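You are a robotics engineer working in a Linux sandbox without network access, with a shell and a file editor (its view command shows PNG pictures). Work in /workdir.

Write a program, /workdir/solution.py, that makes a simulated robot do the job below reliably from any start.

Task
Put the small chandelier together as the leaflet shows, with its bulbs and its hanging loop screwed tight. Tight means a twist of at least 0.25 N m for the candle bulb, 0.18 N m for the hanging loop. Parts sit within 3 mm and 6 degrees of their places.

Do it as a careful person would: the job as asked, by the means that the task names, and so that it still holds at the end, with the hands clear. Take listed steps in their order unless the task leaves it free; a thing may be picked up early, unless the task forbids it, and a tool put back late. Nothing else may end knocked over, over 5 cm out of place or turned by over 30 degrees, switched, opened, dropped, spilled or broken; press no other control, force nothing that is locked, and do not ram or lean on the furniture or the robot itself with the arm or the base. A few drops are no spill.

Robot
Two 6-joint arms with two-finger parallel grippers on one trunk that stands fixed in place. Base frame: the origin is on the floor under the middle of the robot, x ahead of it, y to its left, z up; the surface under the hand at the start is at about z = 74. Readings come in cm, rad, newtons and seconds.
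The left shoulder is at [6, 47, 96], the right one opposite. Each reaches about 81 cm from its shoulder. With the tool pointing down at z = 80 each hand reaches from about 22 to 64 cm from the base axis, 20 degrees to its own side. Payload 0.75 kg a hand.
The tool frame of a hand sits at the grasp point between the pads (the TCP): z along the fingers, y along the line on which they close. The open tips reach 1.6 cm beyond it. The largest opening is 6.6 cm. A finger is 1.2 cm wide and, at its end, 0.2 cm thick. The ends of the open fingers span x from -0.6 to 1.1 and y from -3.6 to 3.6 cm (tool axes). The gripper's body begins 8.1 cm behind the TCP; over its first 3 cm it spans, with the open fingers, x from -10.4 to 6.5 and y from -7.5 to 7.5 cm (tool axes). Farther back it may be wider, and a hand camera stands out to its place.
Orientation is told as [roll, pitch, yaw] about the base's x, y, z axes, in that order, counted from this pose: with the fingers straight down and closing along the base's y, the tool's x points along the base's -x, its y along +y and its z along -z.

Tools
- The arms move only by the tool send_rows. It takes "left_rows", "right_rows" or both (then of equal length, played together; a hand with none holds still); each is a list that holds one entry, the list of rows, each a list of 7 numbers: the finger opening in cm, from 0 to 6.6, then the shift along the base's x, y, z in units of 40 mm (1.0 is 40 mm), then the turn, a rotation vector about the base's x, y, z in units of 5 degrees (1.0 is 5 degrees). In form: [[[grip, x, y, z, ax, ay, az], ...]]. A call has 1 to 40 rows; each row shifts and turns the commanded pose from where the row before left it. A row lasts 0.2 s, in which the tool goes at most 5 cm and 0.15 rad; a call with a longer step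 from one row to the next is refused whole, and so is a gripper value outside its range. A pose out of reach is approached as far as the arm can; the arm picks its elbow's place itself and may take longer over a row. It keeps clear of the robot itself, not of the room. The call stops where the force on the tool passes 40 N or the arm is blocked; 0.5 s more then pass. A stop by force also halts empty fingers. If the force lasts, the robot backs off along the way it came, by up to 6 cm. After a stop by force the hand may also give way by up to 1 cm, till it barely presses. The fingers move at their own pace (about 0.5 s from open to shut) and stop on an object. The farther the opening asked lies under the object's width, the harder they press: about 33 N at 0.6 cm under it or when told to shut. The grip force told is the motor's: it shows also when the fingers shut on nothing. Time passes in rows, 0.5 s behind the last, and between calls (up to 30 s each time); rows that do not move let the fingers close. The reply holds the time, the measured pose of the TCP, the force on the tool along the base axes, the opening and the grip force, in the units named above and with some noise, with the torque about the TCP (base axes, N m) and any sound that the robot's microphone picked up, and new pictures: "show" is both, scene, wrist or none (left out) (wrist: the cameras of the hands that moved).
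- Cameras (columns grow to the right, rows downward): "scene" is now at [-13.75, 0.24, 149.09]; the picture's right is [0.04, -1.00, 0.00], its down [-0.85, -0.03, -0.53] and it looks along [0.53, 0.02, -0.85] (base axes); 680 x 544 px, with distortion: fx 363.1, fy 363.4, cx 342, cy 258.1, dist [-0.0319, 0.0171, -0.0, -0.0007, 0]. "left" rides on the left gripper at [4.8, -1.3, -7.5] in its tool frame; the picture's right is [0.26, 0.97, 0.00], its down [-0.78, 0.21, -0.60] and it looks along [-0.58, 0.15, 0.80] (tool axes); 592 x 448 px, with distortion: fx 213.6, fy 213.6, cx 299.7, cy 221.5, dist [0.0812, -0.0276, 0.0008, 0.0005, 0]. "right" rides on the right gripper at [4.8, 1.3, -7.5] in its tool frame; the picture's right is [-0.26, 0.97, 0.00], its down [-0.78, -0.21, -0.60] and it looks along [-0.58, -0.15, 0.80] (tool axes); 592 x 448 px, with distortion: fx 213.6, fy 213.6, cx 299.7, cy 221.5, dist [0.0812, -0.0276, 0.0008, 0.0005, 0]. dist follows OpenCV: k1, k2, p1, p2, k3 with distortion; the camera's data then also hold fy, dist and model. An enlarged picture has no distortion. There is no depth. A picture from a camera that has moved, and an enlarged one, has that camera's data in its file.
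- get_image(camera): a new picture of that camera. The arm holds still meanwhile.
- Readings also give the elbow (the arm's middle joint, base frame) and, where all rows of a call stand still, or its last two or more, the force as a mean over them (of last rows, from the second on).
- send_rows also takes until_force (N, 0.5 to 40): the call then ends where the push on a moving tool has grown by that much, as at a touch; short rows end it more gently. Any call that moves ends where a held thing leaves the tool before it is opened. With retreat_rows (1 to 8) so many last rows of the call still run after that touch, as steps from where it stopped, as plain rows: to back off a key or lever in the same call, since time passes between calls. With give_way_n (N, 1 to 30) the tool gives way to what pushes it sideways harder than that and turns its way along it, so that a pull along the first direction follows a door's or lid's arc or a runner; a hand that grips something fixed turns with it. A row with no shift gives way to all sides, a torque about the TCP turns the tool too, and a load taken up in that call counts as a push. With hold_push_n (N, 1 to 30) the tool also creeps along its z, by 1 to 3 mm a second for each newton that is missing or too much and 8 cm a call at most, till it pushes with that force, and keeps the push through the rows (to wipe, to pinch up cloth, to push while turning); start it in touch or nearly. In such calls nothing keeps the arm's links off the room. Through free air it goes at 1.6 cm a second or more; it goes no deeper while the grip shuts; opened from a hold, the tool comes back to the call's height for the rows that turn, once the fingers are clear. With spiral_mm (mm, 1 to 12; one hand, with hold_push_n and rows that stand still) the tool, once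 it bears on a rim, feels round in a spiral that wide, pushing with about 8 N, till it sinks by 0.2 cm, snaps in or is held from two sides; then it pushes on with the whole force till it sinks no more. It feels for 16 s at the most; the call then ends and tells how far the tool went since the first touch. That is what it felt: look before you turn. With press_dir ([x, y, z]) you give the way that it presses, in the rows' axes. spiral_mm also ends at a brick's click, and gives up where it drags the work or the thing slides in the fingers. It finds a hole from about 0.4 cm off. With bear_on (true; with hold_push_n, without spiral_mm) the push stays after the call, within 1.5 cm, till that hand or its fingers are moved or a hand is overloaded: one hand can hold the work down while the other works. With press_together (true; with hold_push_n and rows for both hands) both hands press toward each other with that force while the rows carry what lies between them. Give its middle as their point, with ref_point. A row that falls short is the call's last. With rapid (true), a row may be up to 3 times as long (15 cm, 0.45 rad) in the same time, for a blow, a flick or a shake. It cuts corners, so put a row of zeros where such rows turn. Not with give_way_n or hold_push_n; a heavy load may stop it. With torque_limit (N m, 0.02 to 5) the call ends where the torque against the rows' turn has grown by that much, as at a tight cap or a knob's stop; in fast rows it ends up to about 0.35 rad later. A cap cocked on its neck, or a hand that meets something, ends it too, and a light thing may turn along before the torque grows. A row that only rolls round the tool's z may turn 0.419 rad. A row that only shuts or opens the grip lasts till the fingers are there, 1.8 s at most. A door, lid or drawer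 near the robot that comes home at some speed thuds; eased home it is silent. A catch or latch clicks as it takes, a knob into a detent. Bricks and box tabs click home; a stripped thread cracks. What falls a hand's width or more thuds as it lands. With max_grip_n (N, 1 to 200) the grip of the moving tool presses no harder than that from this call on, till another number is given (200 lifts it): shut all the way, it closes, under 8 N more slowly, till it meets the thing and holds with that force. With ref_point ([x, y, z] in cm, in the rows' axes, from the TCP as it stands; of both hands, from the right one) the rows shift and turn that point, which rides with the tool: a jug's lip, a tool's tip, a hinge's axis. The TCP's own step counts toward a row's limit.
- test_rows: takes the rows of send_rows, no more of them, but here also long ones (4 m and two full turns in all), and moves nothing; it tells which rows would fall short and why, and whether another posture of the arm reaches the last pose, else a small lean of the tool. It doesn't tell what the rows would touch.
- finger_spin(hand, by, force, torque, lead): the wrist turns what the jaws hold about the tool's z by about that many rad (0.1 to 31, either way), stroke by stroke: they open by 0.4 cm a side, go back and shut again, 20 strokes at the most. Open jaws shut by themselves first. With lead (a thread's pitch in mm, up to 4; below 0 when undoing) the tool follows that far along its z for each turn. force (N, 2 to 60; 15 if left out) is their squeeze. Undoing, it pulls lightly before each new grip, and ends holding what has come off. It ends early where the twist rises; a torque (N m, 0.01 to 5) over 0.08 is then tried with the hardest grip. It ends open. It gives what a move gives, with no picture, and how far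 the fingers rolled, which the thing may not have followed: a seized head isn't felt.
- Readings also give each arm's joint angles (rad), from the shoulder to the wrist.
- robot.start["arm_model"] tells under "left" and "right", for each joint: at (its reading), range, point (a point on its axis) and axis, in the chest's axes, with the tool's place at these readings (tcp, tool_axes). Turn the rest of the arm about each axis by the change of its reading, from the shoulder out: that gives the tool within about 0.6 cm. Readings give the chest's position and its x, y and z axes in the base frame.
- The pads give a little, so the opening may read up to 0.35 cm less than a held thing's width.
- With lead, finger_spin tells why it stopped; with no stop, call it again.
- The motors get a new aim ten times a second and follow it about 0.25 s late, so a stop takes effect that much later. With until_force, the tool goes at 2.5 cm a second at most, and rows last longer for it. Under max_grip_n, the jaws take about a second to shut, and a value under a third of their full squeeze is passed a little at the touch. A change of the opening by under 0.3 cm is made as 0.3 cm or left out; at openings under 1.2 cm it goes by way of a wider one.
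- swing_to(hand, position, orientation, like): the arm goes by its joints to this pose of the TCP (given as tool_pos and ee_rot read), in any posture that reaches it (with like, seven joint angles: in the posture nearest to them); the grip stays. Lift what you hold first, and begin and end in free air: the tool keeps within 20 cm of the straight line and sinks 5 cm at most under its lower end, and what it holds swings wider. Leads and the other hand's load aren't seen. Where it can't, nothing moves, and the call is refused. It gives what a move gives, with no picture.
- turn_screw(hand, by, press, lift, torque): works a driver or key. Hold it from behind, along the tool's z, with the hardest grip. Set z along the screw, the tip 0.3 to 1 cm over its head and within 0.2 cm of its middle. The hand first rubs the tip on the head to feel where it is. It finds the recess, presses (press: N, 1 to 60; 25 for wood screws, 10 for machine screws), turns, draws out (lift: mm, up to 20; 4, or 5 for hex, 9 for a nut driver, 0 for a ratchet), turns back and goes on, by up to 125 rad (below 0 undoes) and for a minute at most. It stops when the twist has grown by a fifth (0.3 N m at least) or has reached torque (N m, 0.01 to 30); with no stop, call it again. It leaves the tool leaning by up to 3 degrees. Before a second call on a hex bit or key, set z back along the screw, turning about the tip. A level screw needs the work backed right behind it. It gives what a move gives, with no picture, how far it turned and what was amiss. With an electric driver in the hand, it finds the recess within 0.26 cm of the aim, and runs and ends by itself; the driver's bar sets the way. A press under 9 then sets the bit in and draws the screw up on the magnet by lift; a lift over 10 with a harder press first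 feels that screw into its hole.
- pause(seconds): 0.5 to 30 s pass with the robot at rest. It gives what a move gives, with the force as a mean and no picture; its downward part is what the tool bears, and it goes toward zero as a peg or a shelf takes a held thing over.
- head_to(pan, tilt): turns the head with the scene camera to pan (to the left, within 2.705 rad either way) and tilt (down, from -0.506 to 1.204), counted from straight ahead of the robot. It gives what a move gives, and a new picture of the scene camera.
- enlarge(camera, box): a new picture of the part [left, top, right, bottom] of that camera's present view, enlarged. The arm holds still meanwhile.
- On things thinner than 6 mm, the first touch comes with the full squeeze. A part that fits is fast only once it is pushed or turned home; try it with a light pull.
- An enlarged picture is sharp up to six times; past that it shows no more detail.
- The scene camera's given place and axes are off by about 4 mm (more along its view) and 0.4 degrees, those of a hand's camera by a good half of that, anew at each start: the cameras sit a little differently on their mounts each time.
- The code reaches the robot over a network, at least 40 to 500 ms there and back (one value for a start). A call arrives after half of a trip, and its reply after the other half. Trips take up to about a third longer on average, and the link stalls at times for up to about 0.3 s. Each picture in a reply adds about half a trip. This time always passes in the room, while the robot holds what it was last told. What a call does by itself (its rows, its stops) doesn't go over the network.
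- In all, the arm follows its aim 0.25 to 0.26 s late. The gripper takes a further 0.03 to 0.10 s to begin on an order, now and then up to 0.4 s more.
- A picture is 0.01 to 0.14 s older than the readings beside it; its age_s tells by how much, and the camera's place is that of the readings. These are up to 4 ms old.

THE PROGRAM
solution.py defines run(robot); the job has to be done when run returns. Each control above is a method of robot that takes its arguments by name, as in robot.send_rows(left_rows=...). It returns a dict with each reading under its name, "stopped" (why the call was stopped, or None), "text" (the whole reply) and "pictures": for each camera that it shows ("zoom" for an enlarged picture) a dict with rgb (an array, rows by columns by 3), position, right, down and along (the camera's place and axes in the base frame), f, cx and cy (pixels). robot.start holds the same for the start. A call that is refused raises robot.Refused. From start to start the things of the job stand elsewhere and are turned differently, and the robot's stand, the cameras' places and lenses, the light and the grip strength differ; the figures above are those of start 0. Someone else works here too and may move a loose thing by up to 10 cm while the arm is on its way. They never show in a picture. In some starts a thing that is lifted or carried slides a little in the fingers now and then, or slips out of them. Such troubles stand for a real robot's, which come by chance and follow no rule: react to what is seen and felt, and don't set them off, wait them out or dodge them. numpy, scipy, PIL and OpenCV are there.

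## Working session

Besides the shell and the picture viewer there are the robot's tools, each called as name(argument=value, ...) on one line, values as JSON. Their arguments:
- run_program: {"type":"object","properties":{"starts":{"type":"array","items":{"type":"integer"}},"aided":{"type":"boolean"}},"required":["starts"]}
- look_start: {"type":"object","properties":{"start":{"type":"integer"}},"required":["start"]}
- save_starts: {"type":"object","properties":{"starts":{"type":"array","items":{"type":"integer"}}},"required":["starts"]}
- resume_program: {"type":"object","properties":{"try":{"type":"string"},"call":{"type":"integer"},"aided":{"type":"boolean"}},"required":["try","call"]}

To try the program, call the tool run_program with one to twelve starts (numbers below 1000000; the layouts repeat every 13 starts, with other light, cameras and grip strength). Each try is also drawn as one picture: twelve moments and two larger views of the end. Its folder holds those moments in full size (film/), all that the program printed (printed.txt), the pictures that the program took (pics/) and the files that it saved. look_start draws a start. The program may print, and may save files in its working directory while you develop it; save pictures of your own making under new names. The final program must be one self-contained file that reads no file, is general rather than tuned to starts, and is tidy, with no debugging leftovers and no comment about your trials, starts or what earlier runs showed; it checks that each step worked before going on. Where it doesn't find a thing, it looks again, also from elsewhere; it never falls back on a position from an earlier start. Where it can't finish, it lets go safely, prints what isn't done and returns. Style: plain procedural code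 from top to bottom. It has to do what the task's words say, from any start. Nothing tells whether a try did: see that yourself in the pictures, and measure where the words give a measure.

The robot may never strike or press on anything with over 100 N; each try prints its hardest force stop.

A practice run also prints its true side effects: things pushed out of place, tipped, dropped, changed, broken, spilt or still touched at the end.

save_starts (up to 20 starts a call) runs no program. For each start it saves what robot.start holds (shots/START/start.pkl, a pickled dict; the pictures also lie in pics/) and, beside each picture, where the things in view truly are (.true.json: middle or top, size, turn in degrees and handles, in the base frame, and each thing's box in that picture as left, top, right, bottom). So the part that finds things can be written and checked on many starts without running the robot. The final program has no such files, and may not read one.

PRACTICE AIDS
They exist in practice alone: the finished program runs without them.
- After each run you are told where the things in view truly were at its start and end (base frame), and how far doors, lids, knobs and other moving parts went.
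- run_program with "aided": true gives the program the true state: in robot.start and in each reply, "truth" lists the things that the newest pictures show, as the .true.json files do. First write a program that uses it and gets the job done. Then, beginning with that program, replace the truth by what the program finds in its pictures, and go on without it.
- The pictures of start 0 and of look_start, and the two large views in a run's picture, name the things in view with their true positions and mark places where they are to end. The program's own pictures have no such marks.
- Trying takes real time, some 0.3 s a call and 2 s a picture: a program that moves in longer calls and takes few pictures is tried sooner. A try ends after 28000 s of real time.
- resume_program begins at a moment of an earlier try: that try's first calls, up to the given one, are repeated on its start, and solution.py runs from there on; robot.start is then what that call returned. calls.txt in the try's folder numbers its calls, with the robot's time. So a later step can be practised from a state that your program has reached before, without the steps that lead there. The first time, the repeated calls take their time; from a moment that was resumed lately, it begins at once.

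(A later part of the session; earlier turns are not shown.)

run_program(starts=[6000,6001,6002,6003,6004,6005,6006,6007,6008,6009,6010,6011])

```text
start 6000: the program ran to its end; ended at 1263 s after 863 calls; force stops 0; side effects: none; picture: runs/037_start6000/film.png
truly, at the start (base frame, cm): chandelier frame middle [38.2, 19.2, 81.9], turned -88.0 degrees; shade cup middle [35.8, 50.6, 74.8], turned -109.0 degrees; opal shade middle [57.9, 24.3, 78.9], turned 103.0 degrees; shade cup middle [66.9, 24.3, 74.8], turned -75.0 degrees; opal shade middle [43.5, 37.5, 78.9], turned -173.0 degrees; shade cup middle [74.6, 34.3, 74.8], turned -140.0 degrees; opal shade middle [75.7, 43.4, 78.9], turned -10.0 degrees; stem sleeve middle [64.9, 17.0, 78.0], turned 42.0 degrees; stem collar middle [27.4, -7.0, 75.0], turned -97.0 degrees; candle bulb middle [37.7, -27.0, 75.6], turned 6.0 degrees; candle bulb middle [35.6, -4.0, 75.6], turned 76.0 degrees; candle bulb middle [56.3, -14.5, 75.7], turned -40.0 degrees; hanging loop middle [48.1, -19.3, 74.9], turned 93.0 degrees; bulb block middle [48.5, -4.5, 75.1], turned 0.0 degrees; leaflet middle [71.6, -15.1, 87.3], turned -90.0 degrees
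truly, at the end (base frame, cm): chandelier frame middle [38.3, 19.1, 81.9], turned -88.0 degrees; shade cup middle [47.0, 19.4, 79.4], turned -98.0 degrees; opal shade middle [47.1, 19.4, 83.9], turned -53.0 degrees; shade cup middle [29.0, 28.8, 79.4], turned -133.0 degrees; opal shade middle [29.7, 8.5, 83.9], turned -162.0 degrees; shade cup middle [29.8, 8.5, 79.4], turned -104.0 degrees; opal shade middle [29.0, 28.8, 83.9], turned -153.0 degrees; stem sleeve middle [35.3, 18.9, 82.6], turned -49.0 degrees; stem collar middle [35.3, 18.9, 87.6], turned -143.0 degrees; candle bulb middle [47.1, 19.4, 84.6], turned 75.0 degrees; candle bulb middle [29.0, 28.9, 84.6], turned 78.0 degrees; candle bulb middle [29.8, 8.5, 84.6], turned -85.0 degrees; hanging loop middle [35.3, 18.9, 91.2], turned 100.0 degrees
Trouble: stopped in row 4 (left hand): the held thing left the tool; the commanded pose is now the measured one
The chandelier is together.

start 6001: the program ran to its end; ended at 1243 s after 791 calls; force stops 0; side effects: none; picture: runs/037_start6001/film.png
truly, at the start (base frame, cm): chandelier frame middle [49.6, 2.8, 81.9], turned -168.0 degrees; shade cup middle [45.4, 23.1, 74.8], turned -106.0 degrees; opal shade middle [55.4, 31.6, 78.9], turned 163.0 degrees; shade cup middle [57.0, 21.3, 74.8], turned -100.0 degrees; opal shade middle [35.9, 40.6, 78.9], turned -174.0 degrees; shade cup middle [66.8, 25.5, 74.8], turned -137.0 degrees; opal shade middle [68.0, 39.6, 78.9], turned 106.0 degrees; stem sleeve middle [34.5, -15.5, 78.0], turned 87.0 degrees; stem collar middle [48.2, -31.4, 75.0], turned -102.0 degrees; candle bulb middle [30.3, -32.4, 75.6], turned -53.0 degrees; candle bulb middle [59.9, -34.9, 75.6],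 turned 66.0 degrees; candle bulb middle [70.3, 15.2, 75.6], turned -45.0 degrees; hanging loop middle [59.6, -27.1, 74.9], turned -69.0 degrees; bulb block middle [53.5, -19.5, 75.1], turned 0.0 degrees
truly, at the end (base frame, cm): chandelier frame middle [35.9, -0.4, 81.9], turned -136.0 degrees; shade cup middle [42.0, -6.8, 79.4], turned 135.0 degrees; opal shade middle [22.6, -1.3, 83.9], turned 175.0 degrees; shade cup middle [22.5, -1.1, 79.4], turned 176.0 degrees; opal shade middle [42.0, -6.9, 83.9], turned -150.0 degrees; shade cup middle [37.2, 13.0, 79.4], turned 151.0 degrees; opal shade middle [37.2, 13.0, 83.9], turned 22.0 degrees; stem sleeve middle [33.9, 1.8, 82.6], turned 167.0 degrees; stem collar middle [33.9, 1.8, 87.6], turned -19.0 degrees; candle bulb middle [22.4, -1.1, 84.6], turned -67.0 degrees; candle bulb middle [42.1, -6.8, 84.6], turned -94.0 degrees; candle bulb middle [37.2, 13.1, 84.6], turned 58.0 degrees; hanging loop middle [33.9, 1.7, 91.2], turned -153.0 degrees
Trouble: the cup or a thing near it is not where it was
The chandelier is together.

start 6002: the program ran to its end; ended at 1177 s after 922 calls; force stops 0; side effects: none; picture: runs/037_start6002/film.png
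truly, at the start (base frame, cm): chandelier frame middle [63.1, 6.3, 81.9], turned -91.0 degrees; shade cup middle [44.1, -5.5, 74.8], turned -93.0 degrees; opal shade middle [70.7, 25.5, 78.9], turned -104.0 degrees; shade cup middle [42.4, 23.2, 74.8], turned -142.0 degrees; opal shade middle [49.5, 50.0, 78.9], turned 177.0 degrees; shade cup middle [67.7, 34.8, 74.8], turned 165.0 degrees; opal shade middle [56.3, 33.7, 78.9], turned -156.0 degrees; stem sleeve middle [71.6, -10.3, 78.0], turned -126.0 degrees; stem collar middle [67.5, -28.1, 75.0], turned 48.0 degrees; candle bulb middle [47.6, -17.7, 75.6], turned -112.0 degrees; candle bulb middle [50.9, -24.0, 75.6], turned 48.0 degrees; candle bulb middle [42.8, -23.7, 75.6], turned 177.0 degrees; hanging loop middle [57.2, -25.0, 74.9], turned 38.0 degrees; bulb block middle [58.5, -14.5, 75.1], turned 0.0 degrees
truly, at the end (base frame, cm): chandelier frame middle [36.2, 4.9, 81.9], turned -20.0 degrees; shade cup middle [42.8, -6.8, 79.4], turned 173.0 degrees; opal shade middle [39.3, 13.2, 83.9], turned 172.0 degrees; shade cup middle [23.5, 0.0, 79.4], turned 146.0 degrees; opal shade middle [42.9, -7.0, 83.9], turned 177.0 degrees; shade cup middle [39.2, 13.2, 79.4], turned 93.0 degrees; opal shade middle [23.6, -0.1, 83.9], turned -71.0 degrees; stem sleeve middle [35.2, 2.1, 82.6], turned -161.0 degrees; stem collar middle [35.2, 2.2, 87.6], turned 88.0 degrees; candle bulb middle [42.8, -6.8, 84.6], turned -75.0 degrees; candle bulb middle [39.1, 13.3, 84.6], turned -135.0 degrees; candle bulb middle [23.6, 0.0, 84.6], turned -172.0 degrees; hanging loop middle [35.2, 2.1, 91.2], turned 93.0 degrees
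Trouble: stopped in row 2 (left hand): the held thing left the tool; the commanded pose is now the measured one
The chandelier is together.

start 6003: the program ran to its end; ended at 1256 s after 979 calls; force stops 0; side effects: none; picture: runs/037_start6003/film.png
truly, at the start (base frame, cm): chandelier frame middle [56.5, -12.3, 81.9], turned 4.0 degrees; shade cup middle [32.7, -9.2, 74.8], turned -28.0 degrees; opal shade middle [47.6, 25.5, 78.9], turned 83.0 degrees; shade cup middle [36.3, 10.8, 74.8], turned 131.0 degrees; opal shade middle [67.3, 11.7, 78.9], turned 59.0 degrees; shade cup middle [38.4, 22.0, 74.8], turned 137.0 degrees; opal shade middle [72.0, 29.8, 78.9], turned -172.0 degrees; stem sleeve middle [55.3, -35.7, 78.0], turned -137.0 degrees; stem collar middle [37.3, -24.0, 75.0], turned 113.0 degrees; candle bulb middle [50.2, -45.4, 75.6], turned -62.0 degrees; candle bulb middle [62.0, -37.8, 75.6], turned 47.0 degrees; candle bulb middle [36.3, -35.3, 75.6], turned -144.0 degrees; hanging loop middle [37.5, -1.5, 74.9], turned 1.0 degrees; bulb block middle [53.5, -29.5, 75.1], turned 0.0 degrees
truly, at the end (base frame, cm): chandelier frame middle [36.6, -5.1, 81.9], turned 3.0 degrees; shade cup middle [47.4, -13.2, 79.4], turned -123.0 degrees; opal shade middle [47.3, -13.2, 83.9], turned 177.0 degrees; shade cup middle [36.2, 3.7, 79.4], turned -148.0 degrees; opal shade middle [36.2, 3.7, 83.9], turned 11.0 degrees; shade cup middle [26.9, -14.5, 79.4], turned 54.0 degrees; opal shade middle [27.0, -14.6, 83.9], turned 177.0 degrees; stem sleeve middle [36.9, -8.0, 82.6], turned -159.0 degrees; stem collar middle [36.8, -8.0, 87.6], turned -69.0 degrees; candle bulb middle [26.9, -14.5, 84.6], turned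 -50.0 degrees; candle bulb middle [47.3, -13.3, 84.6], turned -47.0 degrees; candle bulb middle [36.1, 3.8, 84.6], turned 163.0 degrees; hanging loop middle [36.8, -8.0, 91.2], turned -165.0 degrees; bulb block middle [53.5, -29.5, 75.1], turned 0.0 degrees
Trouble: stopped in row 4 (right hand): the held thing left the tool; the commanded pose is now the measured one
The chandelier is together.

start 6004: the program ran to its end; ended at 1280 s after 915 calls; force stops 0; side effects: none; picture: runs/037_start6004/film.png
truly, at the start (base frame, cm): chandelier frame middle [50.7, 9.5, 81.9], turned 11.0 degrees; shade cup middle [36.1, 31.3, 74.8], turned 130.0 degrees; opal shade middle [62.2, 43.8, 78.9], turned -74.0 degrees; shade cup middle [49.3, 31.1, 74.8], turned 23.0 degrees; opal shade middle [45.3, 50.8, 78.9], turned -126.0 degrees; shade cup middle [59.8, 28.0, 74.8], turned -20.0 degrees; opal shade middle [75.3, 38.1, 78.9], turned 119.0 degrees; stem sleeve middle [49.9, -16.4, 78.0], turned -177.0 degrees; stem collar middle [68.1, -30.4, 75.0], turned -19.0 degrees; candle bulb middle [40.3, -24.4, 75.7], turned 143.0 degrees; candle bulb middle [61.7, -19.0, 75.7], turned 48.0 degrees; candle bulb middle [51.2, -26.7, 75.6], turned -28.0 degrees; hanging loop middle [58.6, -30.1, 74.9], turned 103.0 degrees; bulb block middle [53.5, -9.5, 75.1], turned 0.0 degrees
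truly, at the end (base frame, cm): chandelier frame middle [35.3, 21.4, 81.9], turned 32.0 degrees; shade cup middle [48.6, 19.4, 79.4], turned 61.0 degrees; opal shade middle [31.4, 8.4, 83.9], turned 93.0 degrees; shade cup middle [31.4, 8.5, 79.4], turned 108.0 degrees; opal shade middle [48.6, 19.4, 83.9], turned 66.0 degrees; shade cup middle [30.5, 28.8, 79.4], turned -96.0 degrees; opal shade middle [30.6, 28.7, 83.9], turned -26.0 degrees; stem sleeve middle [36.9, 18.9, 82.6], turned -169.0 degrees; stem collar middle [36.9, 18.9, 87.6], turned 164.0 degrees; candle bulb middle [48.7, 19.4, 84.6], turned 51.0 degrees; candle bulb middle [31.5, 8.4, 84.6], turned -162.0 degrees; candle bulb middle [30.6, 28.8, 84.6], turned 39.0 degrees; hanging loop middle [36.9, 18.9, 91.2], turned 108.0 degrees
Trouble: stopped in row 1 (left hand): the held thing left the tool; the commanded pose is now the measured one
Trouble: stopped in row 4 (right hand): the held thing left the tool; the commanded pose is now the measured one
The chandelier is together.

start 6005: the program ran to its end; ended at 1231 s after 832 calls; force stops 0; side effects: none; picture: runs/037_start6005/film.png
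truly, at the start (base frame, cm): chandelier frame middle [55.6, 22.7, 81.9], turned -86.0 degrees; shade cup middle [53.8, 42.2, 74.8], turned -106.0 degrees; opal shade middle [44.7, 56.1, 78.9], turned 72.0 degrees; shade cup middle [33.7, 26.2, 74.8], turned 62.0 degrees; opal shade middle [44.0, 45.2, 78.9], turned 145.0 degrees; shade cup middle [69.9, 45.4, 74.8], turned 107.0 degrees; opal shade middle [74.2, 32.0, 78.9], turned -164.0 degrees; stem sleeve middle [73.4, 25.3, 78.0], turned -177.0 degrees; stem collar middle [57.9, -17.3, 75.0], turned 148.0 degrees; candle bulb middle [48.1, -14.4, 75.6], turned 1.0 degrees; candle bulb middle [38.0, 9.8, 75.6], turned -22.0 degrees; candle bulb middle [32.6, 3.4, 75.6], turned 140.0 degrees; hanging loop middle [50.9, -7.1, 74.9], turned -68.0 degrees; bulb block middle [53.5, 0.5, 75.1], turned 0.0 degrees
truly, at the end (base frame, cm): chandelier frame middle [47.9, 29.6, 81.9], turned -71.0 degrees; shade cup middle [56.2, 32.5, 79.4], turned -118.0 degrees; opal shade middle [56.2, 32.5, 83.9], turned -108.0 degrees; shade cup middle [43.0, 17.0, 79.4], turned -47.0 degrees; opal shade middle [43.0, 17.0, 83.9], turned -22.0 degrees; shade cup middle [36.3, 36.3, 79.4], turned 38.0 degrees; opal shade middle [36.4, 36.2, 83.9], turned 111.0 degrees; stem sleeve middle [45.1, 28.6, 82.6], turned -177.0 degrees; stem collar middle [45.1, 28.7, 87.6], turned 13.0 degrees; candle bulb middle [43.0, 17.0, 84.6], turned -153.0 degrees; candle bulb middle [36.2, 36.3, 84.6], turned 36.0 degrees; candle bulb middle [56.3, 32.5, 84.6], turned 76.0 degrees; hanging loop middle [45.2, 28.6, 91.2], turned -53.0 degrees
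The chandelier is together.

start 6006: the program ran to its end; ended at 1224 s after 913 calls; force stops 0; side effects: none; picture: runs/037_start6006/film.png
truly, at the start (base frame, cm): chandelier frame middle [52.9, 3.6, 81.9], turned -94.0 degrees; shade cup middle [29.4, 21.8, 74.8], turned -3.0 degrees; opal shade middle [70.7, 14.9, 78.9], turned 119.0 degrees; shade cup middle [34.1, 8.0, 74.8], turned -136.0 degrees; opal shade middle [48.4, 25.4, 78.9], turned 138.0 degrees; shade cup middle [66.7, 31.7, 74.8], turned 109.0 degrees; opal shade middle [52.7, 44.1, 78.9], turned 80.0 degrees; stem sleeve middle [23.9, -20.4, 78.0], turned -145.0 degrees; stem collar middle [35.4, -32.6, 75.0], turned -40.0 degrees; candle bulb middle [57.9, -14.1, 75.6], turned -162.0 degrees; candle bulb middle [35.8, -7.6, 75.6], turned -158.0 degrees; candle bulb middle [51.2, -28.7, 75.6], turned -69.0 degrees; hanging loop middle [26.6, -2.1, 74.9], turned -6.0 degrees; bulb block middle [48.5, -19.5, 75.1], turned 0.0 degrees
truly, at the end (base frame, cm): chandelier frame middle [39.2, 6.0, 81.9], turned -38.0 degrees; shade cup middle [41.8, -7.2, 79.4], turned 114.0 degrees; opal shade middle [25.7, 5.1, 83.9], turned 48.0 degrees; shade cup middle [44.5, 13.0, 79.4], turned 104.0 degrees; opal shade middle [42.0, -7.2, 83.9], turned -126.0 degrees; shade cup middle [25.7, 5.2, 79.4], turned -50.0 degrees; opal shade middle [44.5, 12.9, 83.9], turned 55.0 degrees; stem sleeve middle [37.4, 3.7, 82.6], turned 4.0 degrees; stem collar middle [37.4, 3.7, 87.6], turned 64.0 degrees; candle bulb middle [41.9, -7.3, 84.6], turned -21.0 degrees; candle bulb middle [25.7, 5.2, 84.6], turned -146.0 degrees; candle bulb middle [44.6, 13.0, 84.6], turned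 110.0 degrees; hanging loop middle [37.4, 3.6, 91.2], turned 88.0 degrees
Trouble: stopped in row 1 (left hand): the held thing left the tool; the commanded pose is now the measured one
The chandelier is together.

start 6007: the program ran to its end; ended at 1195 s after 874 calls; force stops 0; side effects: none; picture: runs/037_start6007/film.png
truly, at the start (base frame, cm): chandelier frame middle [58.5, 14.5, 81.9], turned -88.0 degrees; shade cup middle [34.5, 12.5, 74.8], turned 85.0 degrees; opal shade middle [50.5, 32.7, 78.9], turned -178.0 degrees; shade cup middle [33.2, 37.3, 74.8], turned 33.0 degrees; opal shade middle [55.3, 51.3, 78.9], turned -86.0 degrees; shade cup middle [61.0, 39.3, 74.8], turned 56.0 degrees; opal shade middle [74.4, 34.1, 78.9], turned -87.0 degrees; stem sleeve middle [38.0, 4.9, 78.0], turned -155.0 degrees; stem collar middle [37.0, -19.4, 75.0], turned 20.0 degrees; candle bulb middle [51.9, -17.8, 75.6], turned -141.0 degrees; candle bulb middle [56.0, -2.6, 75.7], turned -93.0 degrees; candle bulb middle [37.4, -9.4, 75.6], turned -169.0 degrees; hanging loop middle [33.9, -0.5, 74.9], turned 88.0 degrees; bulb block middle [53.5, -9.5, 75.1], turned 0.0 degrees
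truly, at the end (base frame, cm): chandelier frame middle [45.5, 22.7, 81.9], turned -66.0 degrees; shade cup middle [53.6, 26.2, 79.4], turned 145.0 degrees; opal shade middle [41.6, 9.6, 83.9], turned 111.0 degrees; shade cup middle [33.4, 28.4, 79.4], turned 59.0 degrees; opal shade middle [53.7, 26.1, 83.9], turned -146.0 degrees; shade cup middle [41.6, 9.8, 79.4], turned -100.0 degrees; opal shade middle [33.3, 28.3, 83.9], turned 117.0 degrees; stem sleeve middle [42.8, 21.5, 82.6], turned -111.0 degrees; stem collar middle [42.8, 21.5, 87.6], turned 142.0 degrees; candle bulb middle [33.3, 28.4, 84.6], turned 46.0 degrees; candle bulb middle [41.6, 9.7, 84.6], turned -162.0 degrees; candle bulb middle [53.6, 26.2, 84.6], turned 75.0 degrees; hanging loop middle [42.8, 21.5, 91.2], turned -61.0 degrees
The chandelier is together.

start 6008: the program ran to its end; ended at 1185 s after 869 calls; force stops 0; side effects: none; picture: runs/037_start6008/film.png
truly, at the start (base frame, cm): chandelier frame middle [39.4, 3.0, 81.9], turned -127.0 degrees; shade cup middle [61.3, 21.5, 74.8], turned 87.0 degrees; opal shade middle [74.3, 39.4, 78.9], turned 126.0 degrees; shade cup middle [43.4, 29.1, 74.8], turned 63.0 degrees; opal shade middle [56.2, 33.9, 78.9], turned 32.0 degrees; shade cup middle [62.9, 9.6, 74.8], turned -96.0 degrees; opal shade middle [36.8, 42.3, 78.9], turned -3.0 degrees; stem sleeve middle [37.9, -27.1, 78.0], turned -2.0 degrees; stem collar middle [56.4, -40.1, 75.0], turned 103.0 degrees; candle bulb middle [33.0, -19.1, 75.6], turned 84.0 degrees; candle bulb middle [62.8, -5.4, 75.6], turned 95.0 degrees; candle bulb middle [53.9, -28.6, 75.6], turned 58.0 degrees; hanging loop middle [39.7, -35.9, 74.9], turned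 -175.0 degrees; bulb block middle [48.5, -19.5, 75.1], turned 0.0 degrees
truly, at the end (base frame, cm): chandelier frame middle [37.5, -0.4, 81.9], turned -150.0 degrees; shade cup middle [41.9, -8.1, 79.4], turned 27.0 degrees; opal shade middle [24.3, 1.9, 83.9], turned 6.0 degrees; shade cup middle [41.9, 12.4, 79.4], turned 38.0 degrees; opal shade middle [41.9, -8.2, 83.9], turned 103.0 degrees; shade cup middle [24.3, 2.1, 79.4], turned -145.0 degrees; opal shade middle [41.9, 12.3, 83.9], turned -75.0 degrees; stem sleeve middle [36.1, 2.2, 82.6], turned 49.0 degrees; stem collar middle [36.1, 2.2, 87.6], turned 164.0 degrees; candle bulb middle [24.2, 2.1, 84.6], turned -64.0 degrees; candle bulb middle [41.9, 12.3, 84.6], turned 24.0 degrees; candle bulb middle [41.9, -8.1, 84.6], turned -69.0 degrees; hanging loop middle [36.0, 2.1, 91.2], turned -94.0 degrees
The chandelier is together.

start 6009: the program ran to its end; ended at 1181 s after 928 calls; force stops 0; side effects: none; picture: runs/037_start6009/film.png
truly, at the start (base frame, cm): chandelier frame middle [58.4, -0.7, 81.9], turned -90.0 degrees; shade cup middle [38.1, 17.5, 74.8], turned -32.0 degrees; opal shade middle [51.2, 21.0, 78.9], turned 138.0 degrees; shade cup middle [66.5, 19.6, 74.8], turned -104.0 degrees; opal shade middle [28.5, 19.1, 78.9], turned 23.0 degrees; shade cup middle [51.8, 34.0, 74.8], turned -172.0 degrees; opal shade middle [66.6, 30.1, 78.9], turned -130.0 degrees; stem sleeve middle [47.6, -32.0, 78.0], turned -59.0 degrees; stem collar middle [57.3, -35.3, 75.0], turned 107.0 degrees; candle bulb middle [43.3, -7.4, 75.6], turned 111.0 degrees; candle bulb middle [40.2, 9.5, 75.6], turned 42.0 degrees; candle bulb middle [38.3, -0.5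, 75.6], turned -116.0 degrees; hanging loop middle [34.9, -12.1, 74.9], turned -102.0 degrees; bulb block middle [53.5, -19.5, 75.1], turned 0.0 degrees
truly, at the end (base frame, cm): chandelier frame middle [38.1, 7.2, 81.9], turned -45.0 degrees; shade cup middle [44.4, 13.3, 79.4], turned -129.0 degrees; opal shade middle [44.5, 13.2, 83.9], turned -17.0 degrees; shade cup middle [24.7, 8.3, 79.4], turned -37.0 degrees; opal shade middle [39.0, -6.4, 83.9], turned -73.0 degrees; shade cup middle [38.9, -6.3, 79.4], turned -74.0 degrees; opal shade middle [24.7, 8.2, 83.9], turned -174.0 degrees; stem sleeve middle [36.0, 5.0, 82.6], turned -90.0 degrees; stem collar middle [36.0, 5.1, 87.6], turned 178.0 degrees; candle bulb middle [44.4, 13.4, 84.6], turned 71.0 degrees; candle bulb middle [39.0, -6.3, 84.6], turned -160.0 degrees; candle bulb middle [24.6, 8.2, 84.6], turned -57.0 degrees; hanging loop middle [36.0, 5.1, 91.2], turned 68.0 degrees
Trouble: stopped in row 4 (left hand): the held thing left the tool; the commanded pose is now the measured one
The chandelier is together.

start 6010: the program ran to its end; ended at 1235 s after 933 calls; force stops 0; side effects: none; picture: runs/037_start6010/film.png
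truly, at the start (base frame, cm): chandelier frame middle [52.4, 18.8, 81.9], turned -92.0 degrees; shade cup middle [43.9, 40.2, 74.8], turned 75.0 degrees; opal shade middle [33.9, 21.5, 78.9], turned -1.0 degrees; shade cup middle [28.3, 29.7, 74.8], turned 161.0 degrees; opal shade middle [58.3, 41.1, 78.9], turned -134.0 degrees; shade cup middle [59.2, 51.3, 74.8], turned 11.0 degrees; opal shade middle [73.9, 44.5, 78.9], turned 94.0 degrees; stem sleeve middle [34.8, 8.8, 78.0], turned -24.0 degrees; stem collar middle [52.3, -11.7, 75.0], turned -158.0 degrees; candle bulb middle [46.5, -27.3, 75.6], turned -159.0 degrees; candle bulb middle [32.1, -4.1, 75.6], turned -4.0 degrees; candle bulb middle [68.3, 23.5, 75.6], turned 66.0 degrees; hanging loop middle [59.4, -21.9, 74.9], turned -95.0 degrees; bulb block middle [48.5, -4.5, 75.1], turned 0.0 degrees
truly, at the end (base frame, cm): chandelier frame middle [46.0, 21.7, 81.9], turned -67.0 degrees; shade cup middle [54.2, 25.1, 79.4], turned 15.0 degrees; opal shade middle [41.9, 8.8, 83.9], turned -158.0 degrees; shade cup middle [34.0, 27.7, 79.4], turned -151.0 degrees; opal shade middle [54.3, 25.2, 83.9], turned -135.0 degrees; shade cup middle [41.8, 8.9, 79.4], turned -60.0 degrees; opal shade middle [34.0, 27.6, 83.9], turned 178.0 degrees; stem sleeve middle [43.3, 20.5, 82.6], turned -49.0 degrees; stem collar middle [43.4, 20.6, 87.6], turned -50.0 degrees; candle bulb middle [41.9, 8.9, 84.6], turned -136.0 degrees; candle bulb middle [54.2, 25.2, 84.6], turned 120.0 degrees; candle bulb middle [33.9, 27.7, 84.6], turned 55.0 degrees; hanging loop middle [43.3, 20.6, 91.2], turned -71.0 degrees
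Trouble: stopped in row 4 (right hand): the held thing left the tool; the commanded pose is now the measured one
Trouble: stopped in row 6 (left hand): the held thing left the tool; the commanded pose is now the measured one
Trouble: the cup or a thing near it is not where it was
The chandelier is together.

start 6011: the program ran to its end; ended at 1174 s after 775 calls; force stops 0; side effects: none; picture: runs/037_start6011/film.png
truly, at the start (base frame, cm): chandelier frame middle [36.4, 13.6, 81.9], turned 151.0 degrees; shade cup middle [46.4, 35.6, 74.8], turned -32.0 degrees; opal shade middle [46.0, 50.9, 78.9], turned -145.0 degrees; shade cup middle [71.7, 28.9, 74.8], turned 99.0 degrees; opal shade middle [59.8, 47.2, 78.9], turned -97.0 degrees; shade cup middle [66.2, 19.3, 74.8], turned -44.0 degrees; opal shade middle [57.3, 37.8, 78.9], turned -8.0 degrees; stem sleeve middle [32.8, -17.1, 78.0], turned -25.0 degrees; stem collar middle [57.7, -16.4, 75.0], turned -97.0 degrees; candle bulb middle [39.9, -23.2, 75.6], turned -35.0 degrees; candle bulb middle [63.2, -29.3, 75.7], turned 150.0 degrees; candle bulb middle [59.0, 3.9, 75.6], turned 24.0 degrees; hanging loop middle [35.9, -8.8, 74.9], turned -43.0 degrees; bulb block middle [53.5, -9.5, 75.1], turned 0.0 degrees
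truly, at the end (base frame, cm): chandelier frame middle [36.4, 13.5, 81.9], turned 151.0 degrees; shade cup middle [49.6, 16.3, 79.4], turned 99.0 degrees; opal shade middle [49.6, 16.2, 83.9], turned 132.0 degrees; shade cup middle [32.0, 5.7, 79.4], turned 160.0 degrees; opal shade middle [31.8, 26.1, 83.9], turned 107.0 degrees; shade cup middle [31.8, 26.2, 79.4], turned -175.0 degrees; opal shade middle [32.1, 5.7, 83.9], turned -152.0 degrees; stem sleeve middle [37.9, 16.1, 82.6], turned -121.0 degrees; stem collar middle [37.8, 16.1, 87.6], turned -97.0 degrees; candle bulb middle [49.6, 16.3, 84.6], turned -117.0 degrees; candle bulb middle [32.1, 5.8, 84.6], turned -175.0 degrees; candle bulb middle [31.8, 26.2, 84.6], turned 41.0 degrees; hanging loop middle [37.8, 16.1, 91.2], turned 101.0 degrees
The chandelier is together.
```

```bash
cd /workdir && cmp solution.py tmp/final_v3.py && echo same && python tools/ends.py 037 && ls -la tmp/ends_037.png && wc -l solution.py
```

```text
same
000 [(376, '550.0'), (861, '1262.1')] ['stopped in row 4 (left hand): the held thing left t']
001 [(324, '520.4'), (789, '1242.0')] ['the cup or a thing near it is not where it was']
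002 [(68, '112.2'), (920, '1177.2')] ['stopped in row 2 (left hand): the held thing left t']
003 [(60, '104.8'), (977, '1255.6')] ['stopped in row 4 (right hand): the held thing left ']
004 [(51, '88.3'), (201, '283.7'), (913, '1279.8')] ['stopped in row 1 (left hand): the held thing left t', 'stopped in row 4 (right hand): the held thing left ']
005 [(830, '1230.4')] []
006 [(66, '108.5'), (487, '665.3'), (911, '1223.8')] ['stopped in row 1 (left hand): the held thing left t']
007 [(872, '1194.2')] []
008 [(867, '1184.6')] []
009 [(117, '182.9'), (926, '1181.1')] ['stopped in row 4 (left hand): the held thing left t']
010 [(140, '210.3'), (195, '296.1'), (472, '640.7'), (931, '1234.4')] ['stopped in row 4 (right hand): the held thing left ', 'stopped in row 6 (left hand): the held thing left t', 'the cup or a thing near it is not where it was']
011 [(773, '1172.8')] []
-rw-r--r-- 1 agent agent 1960433 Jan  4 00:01 tmp/ends_037.png
2216 solution.py
```

```bash
cd /workdir; ls
```

```text
pics
runs
shots
solution.py
src
start0
tmp
tools
```

View /workdir/tmp/ends_037.png

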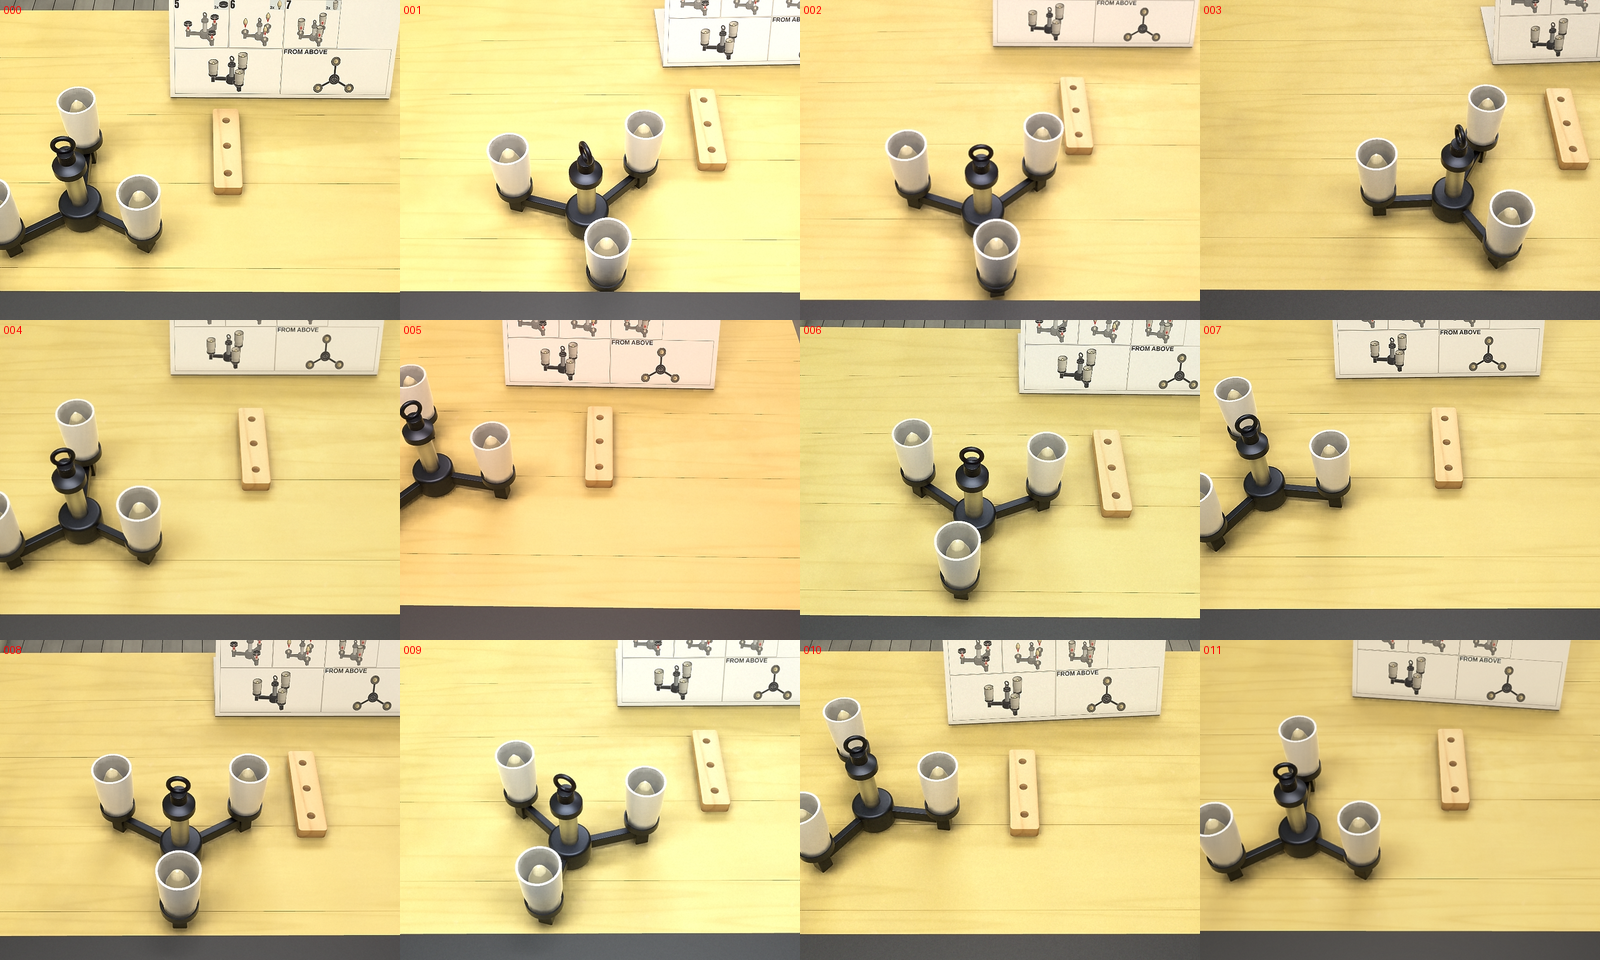

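```bash
cd /workdir && df -h /workdir | tail -1 && du -sh runs
```

```text
/dev/vda        252G  5.6G   76G   7% /
4.2G	runs
```

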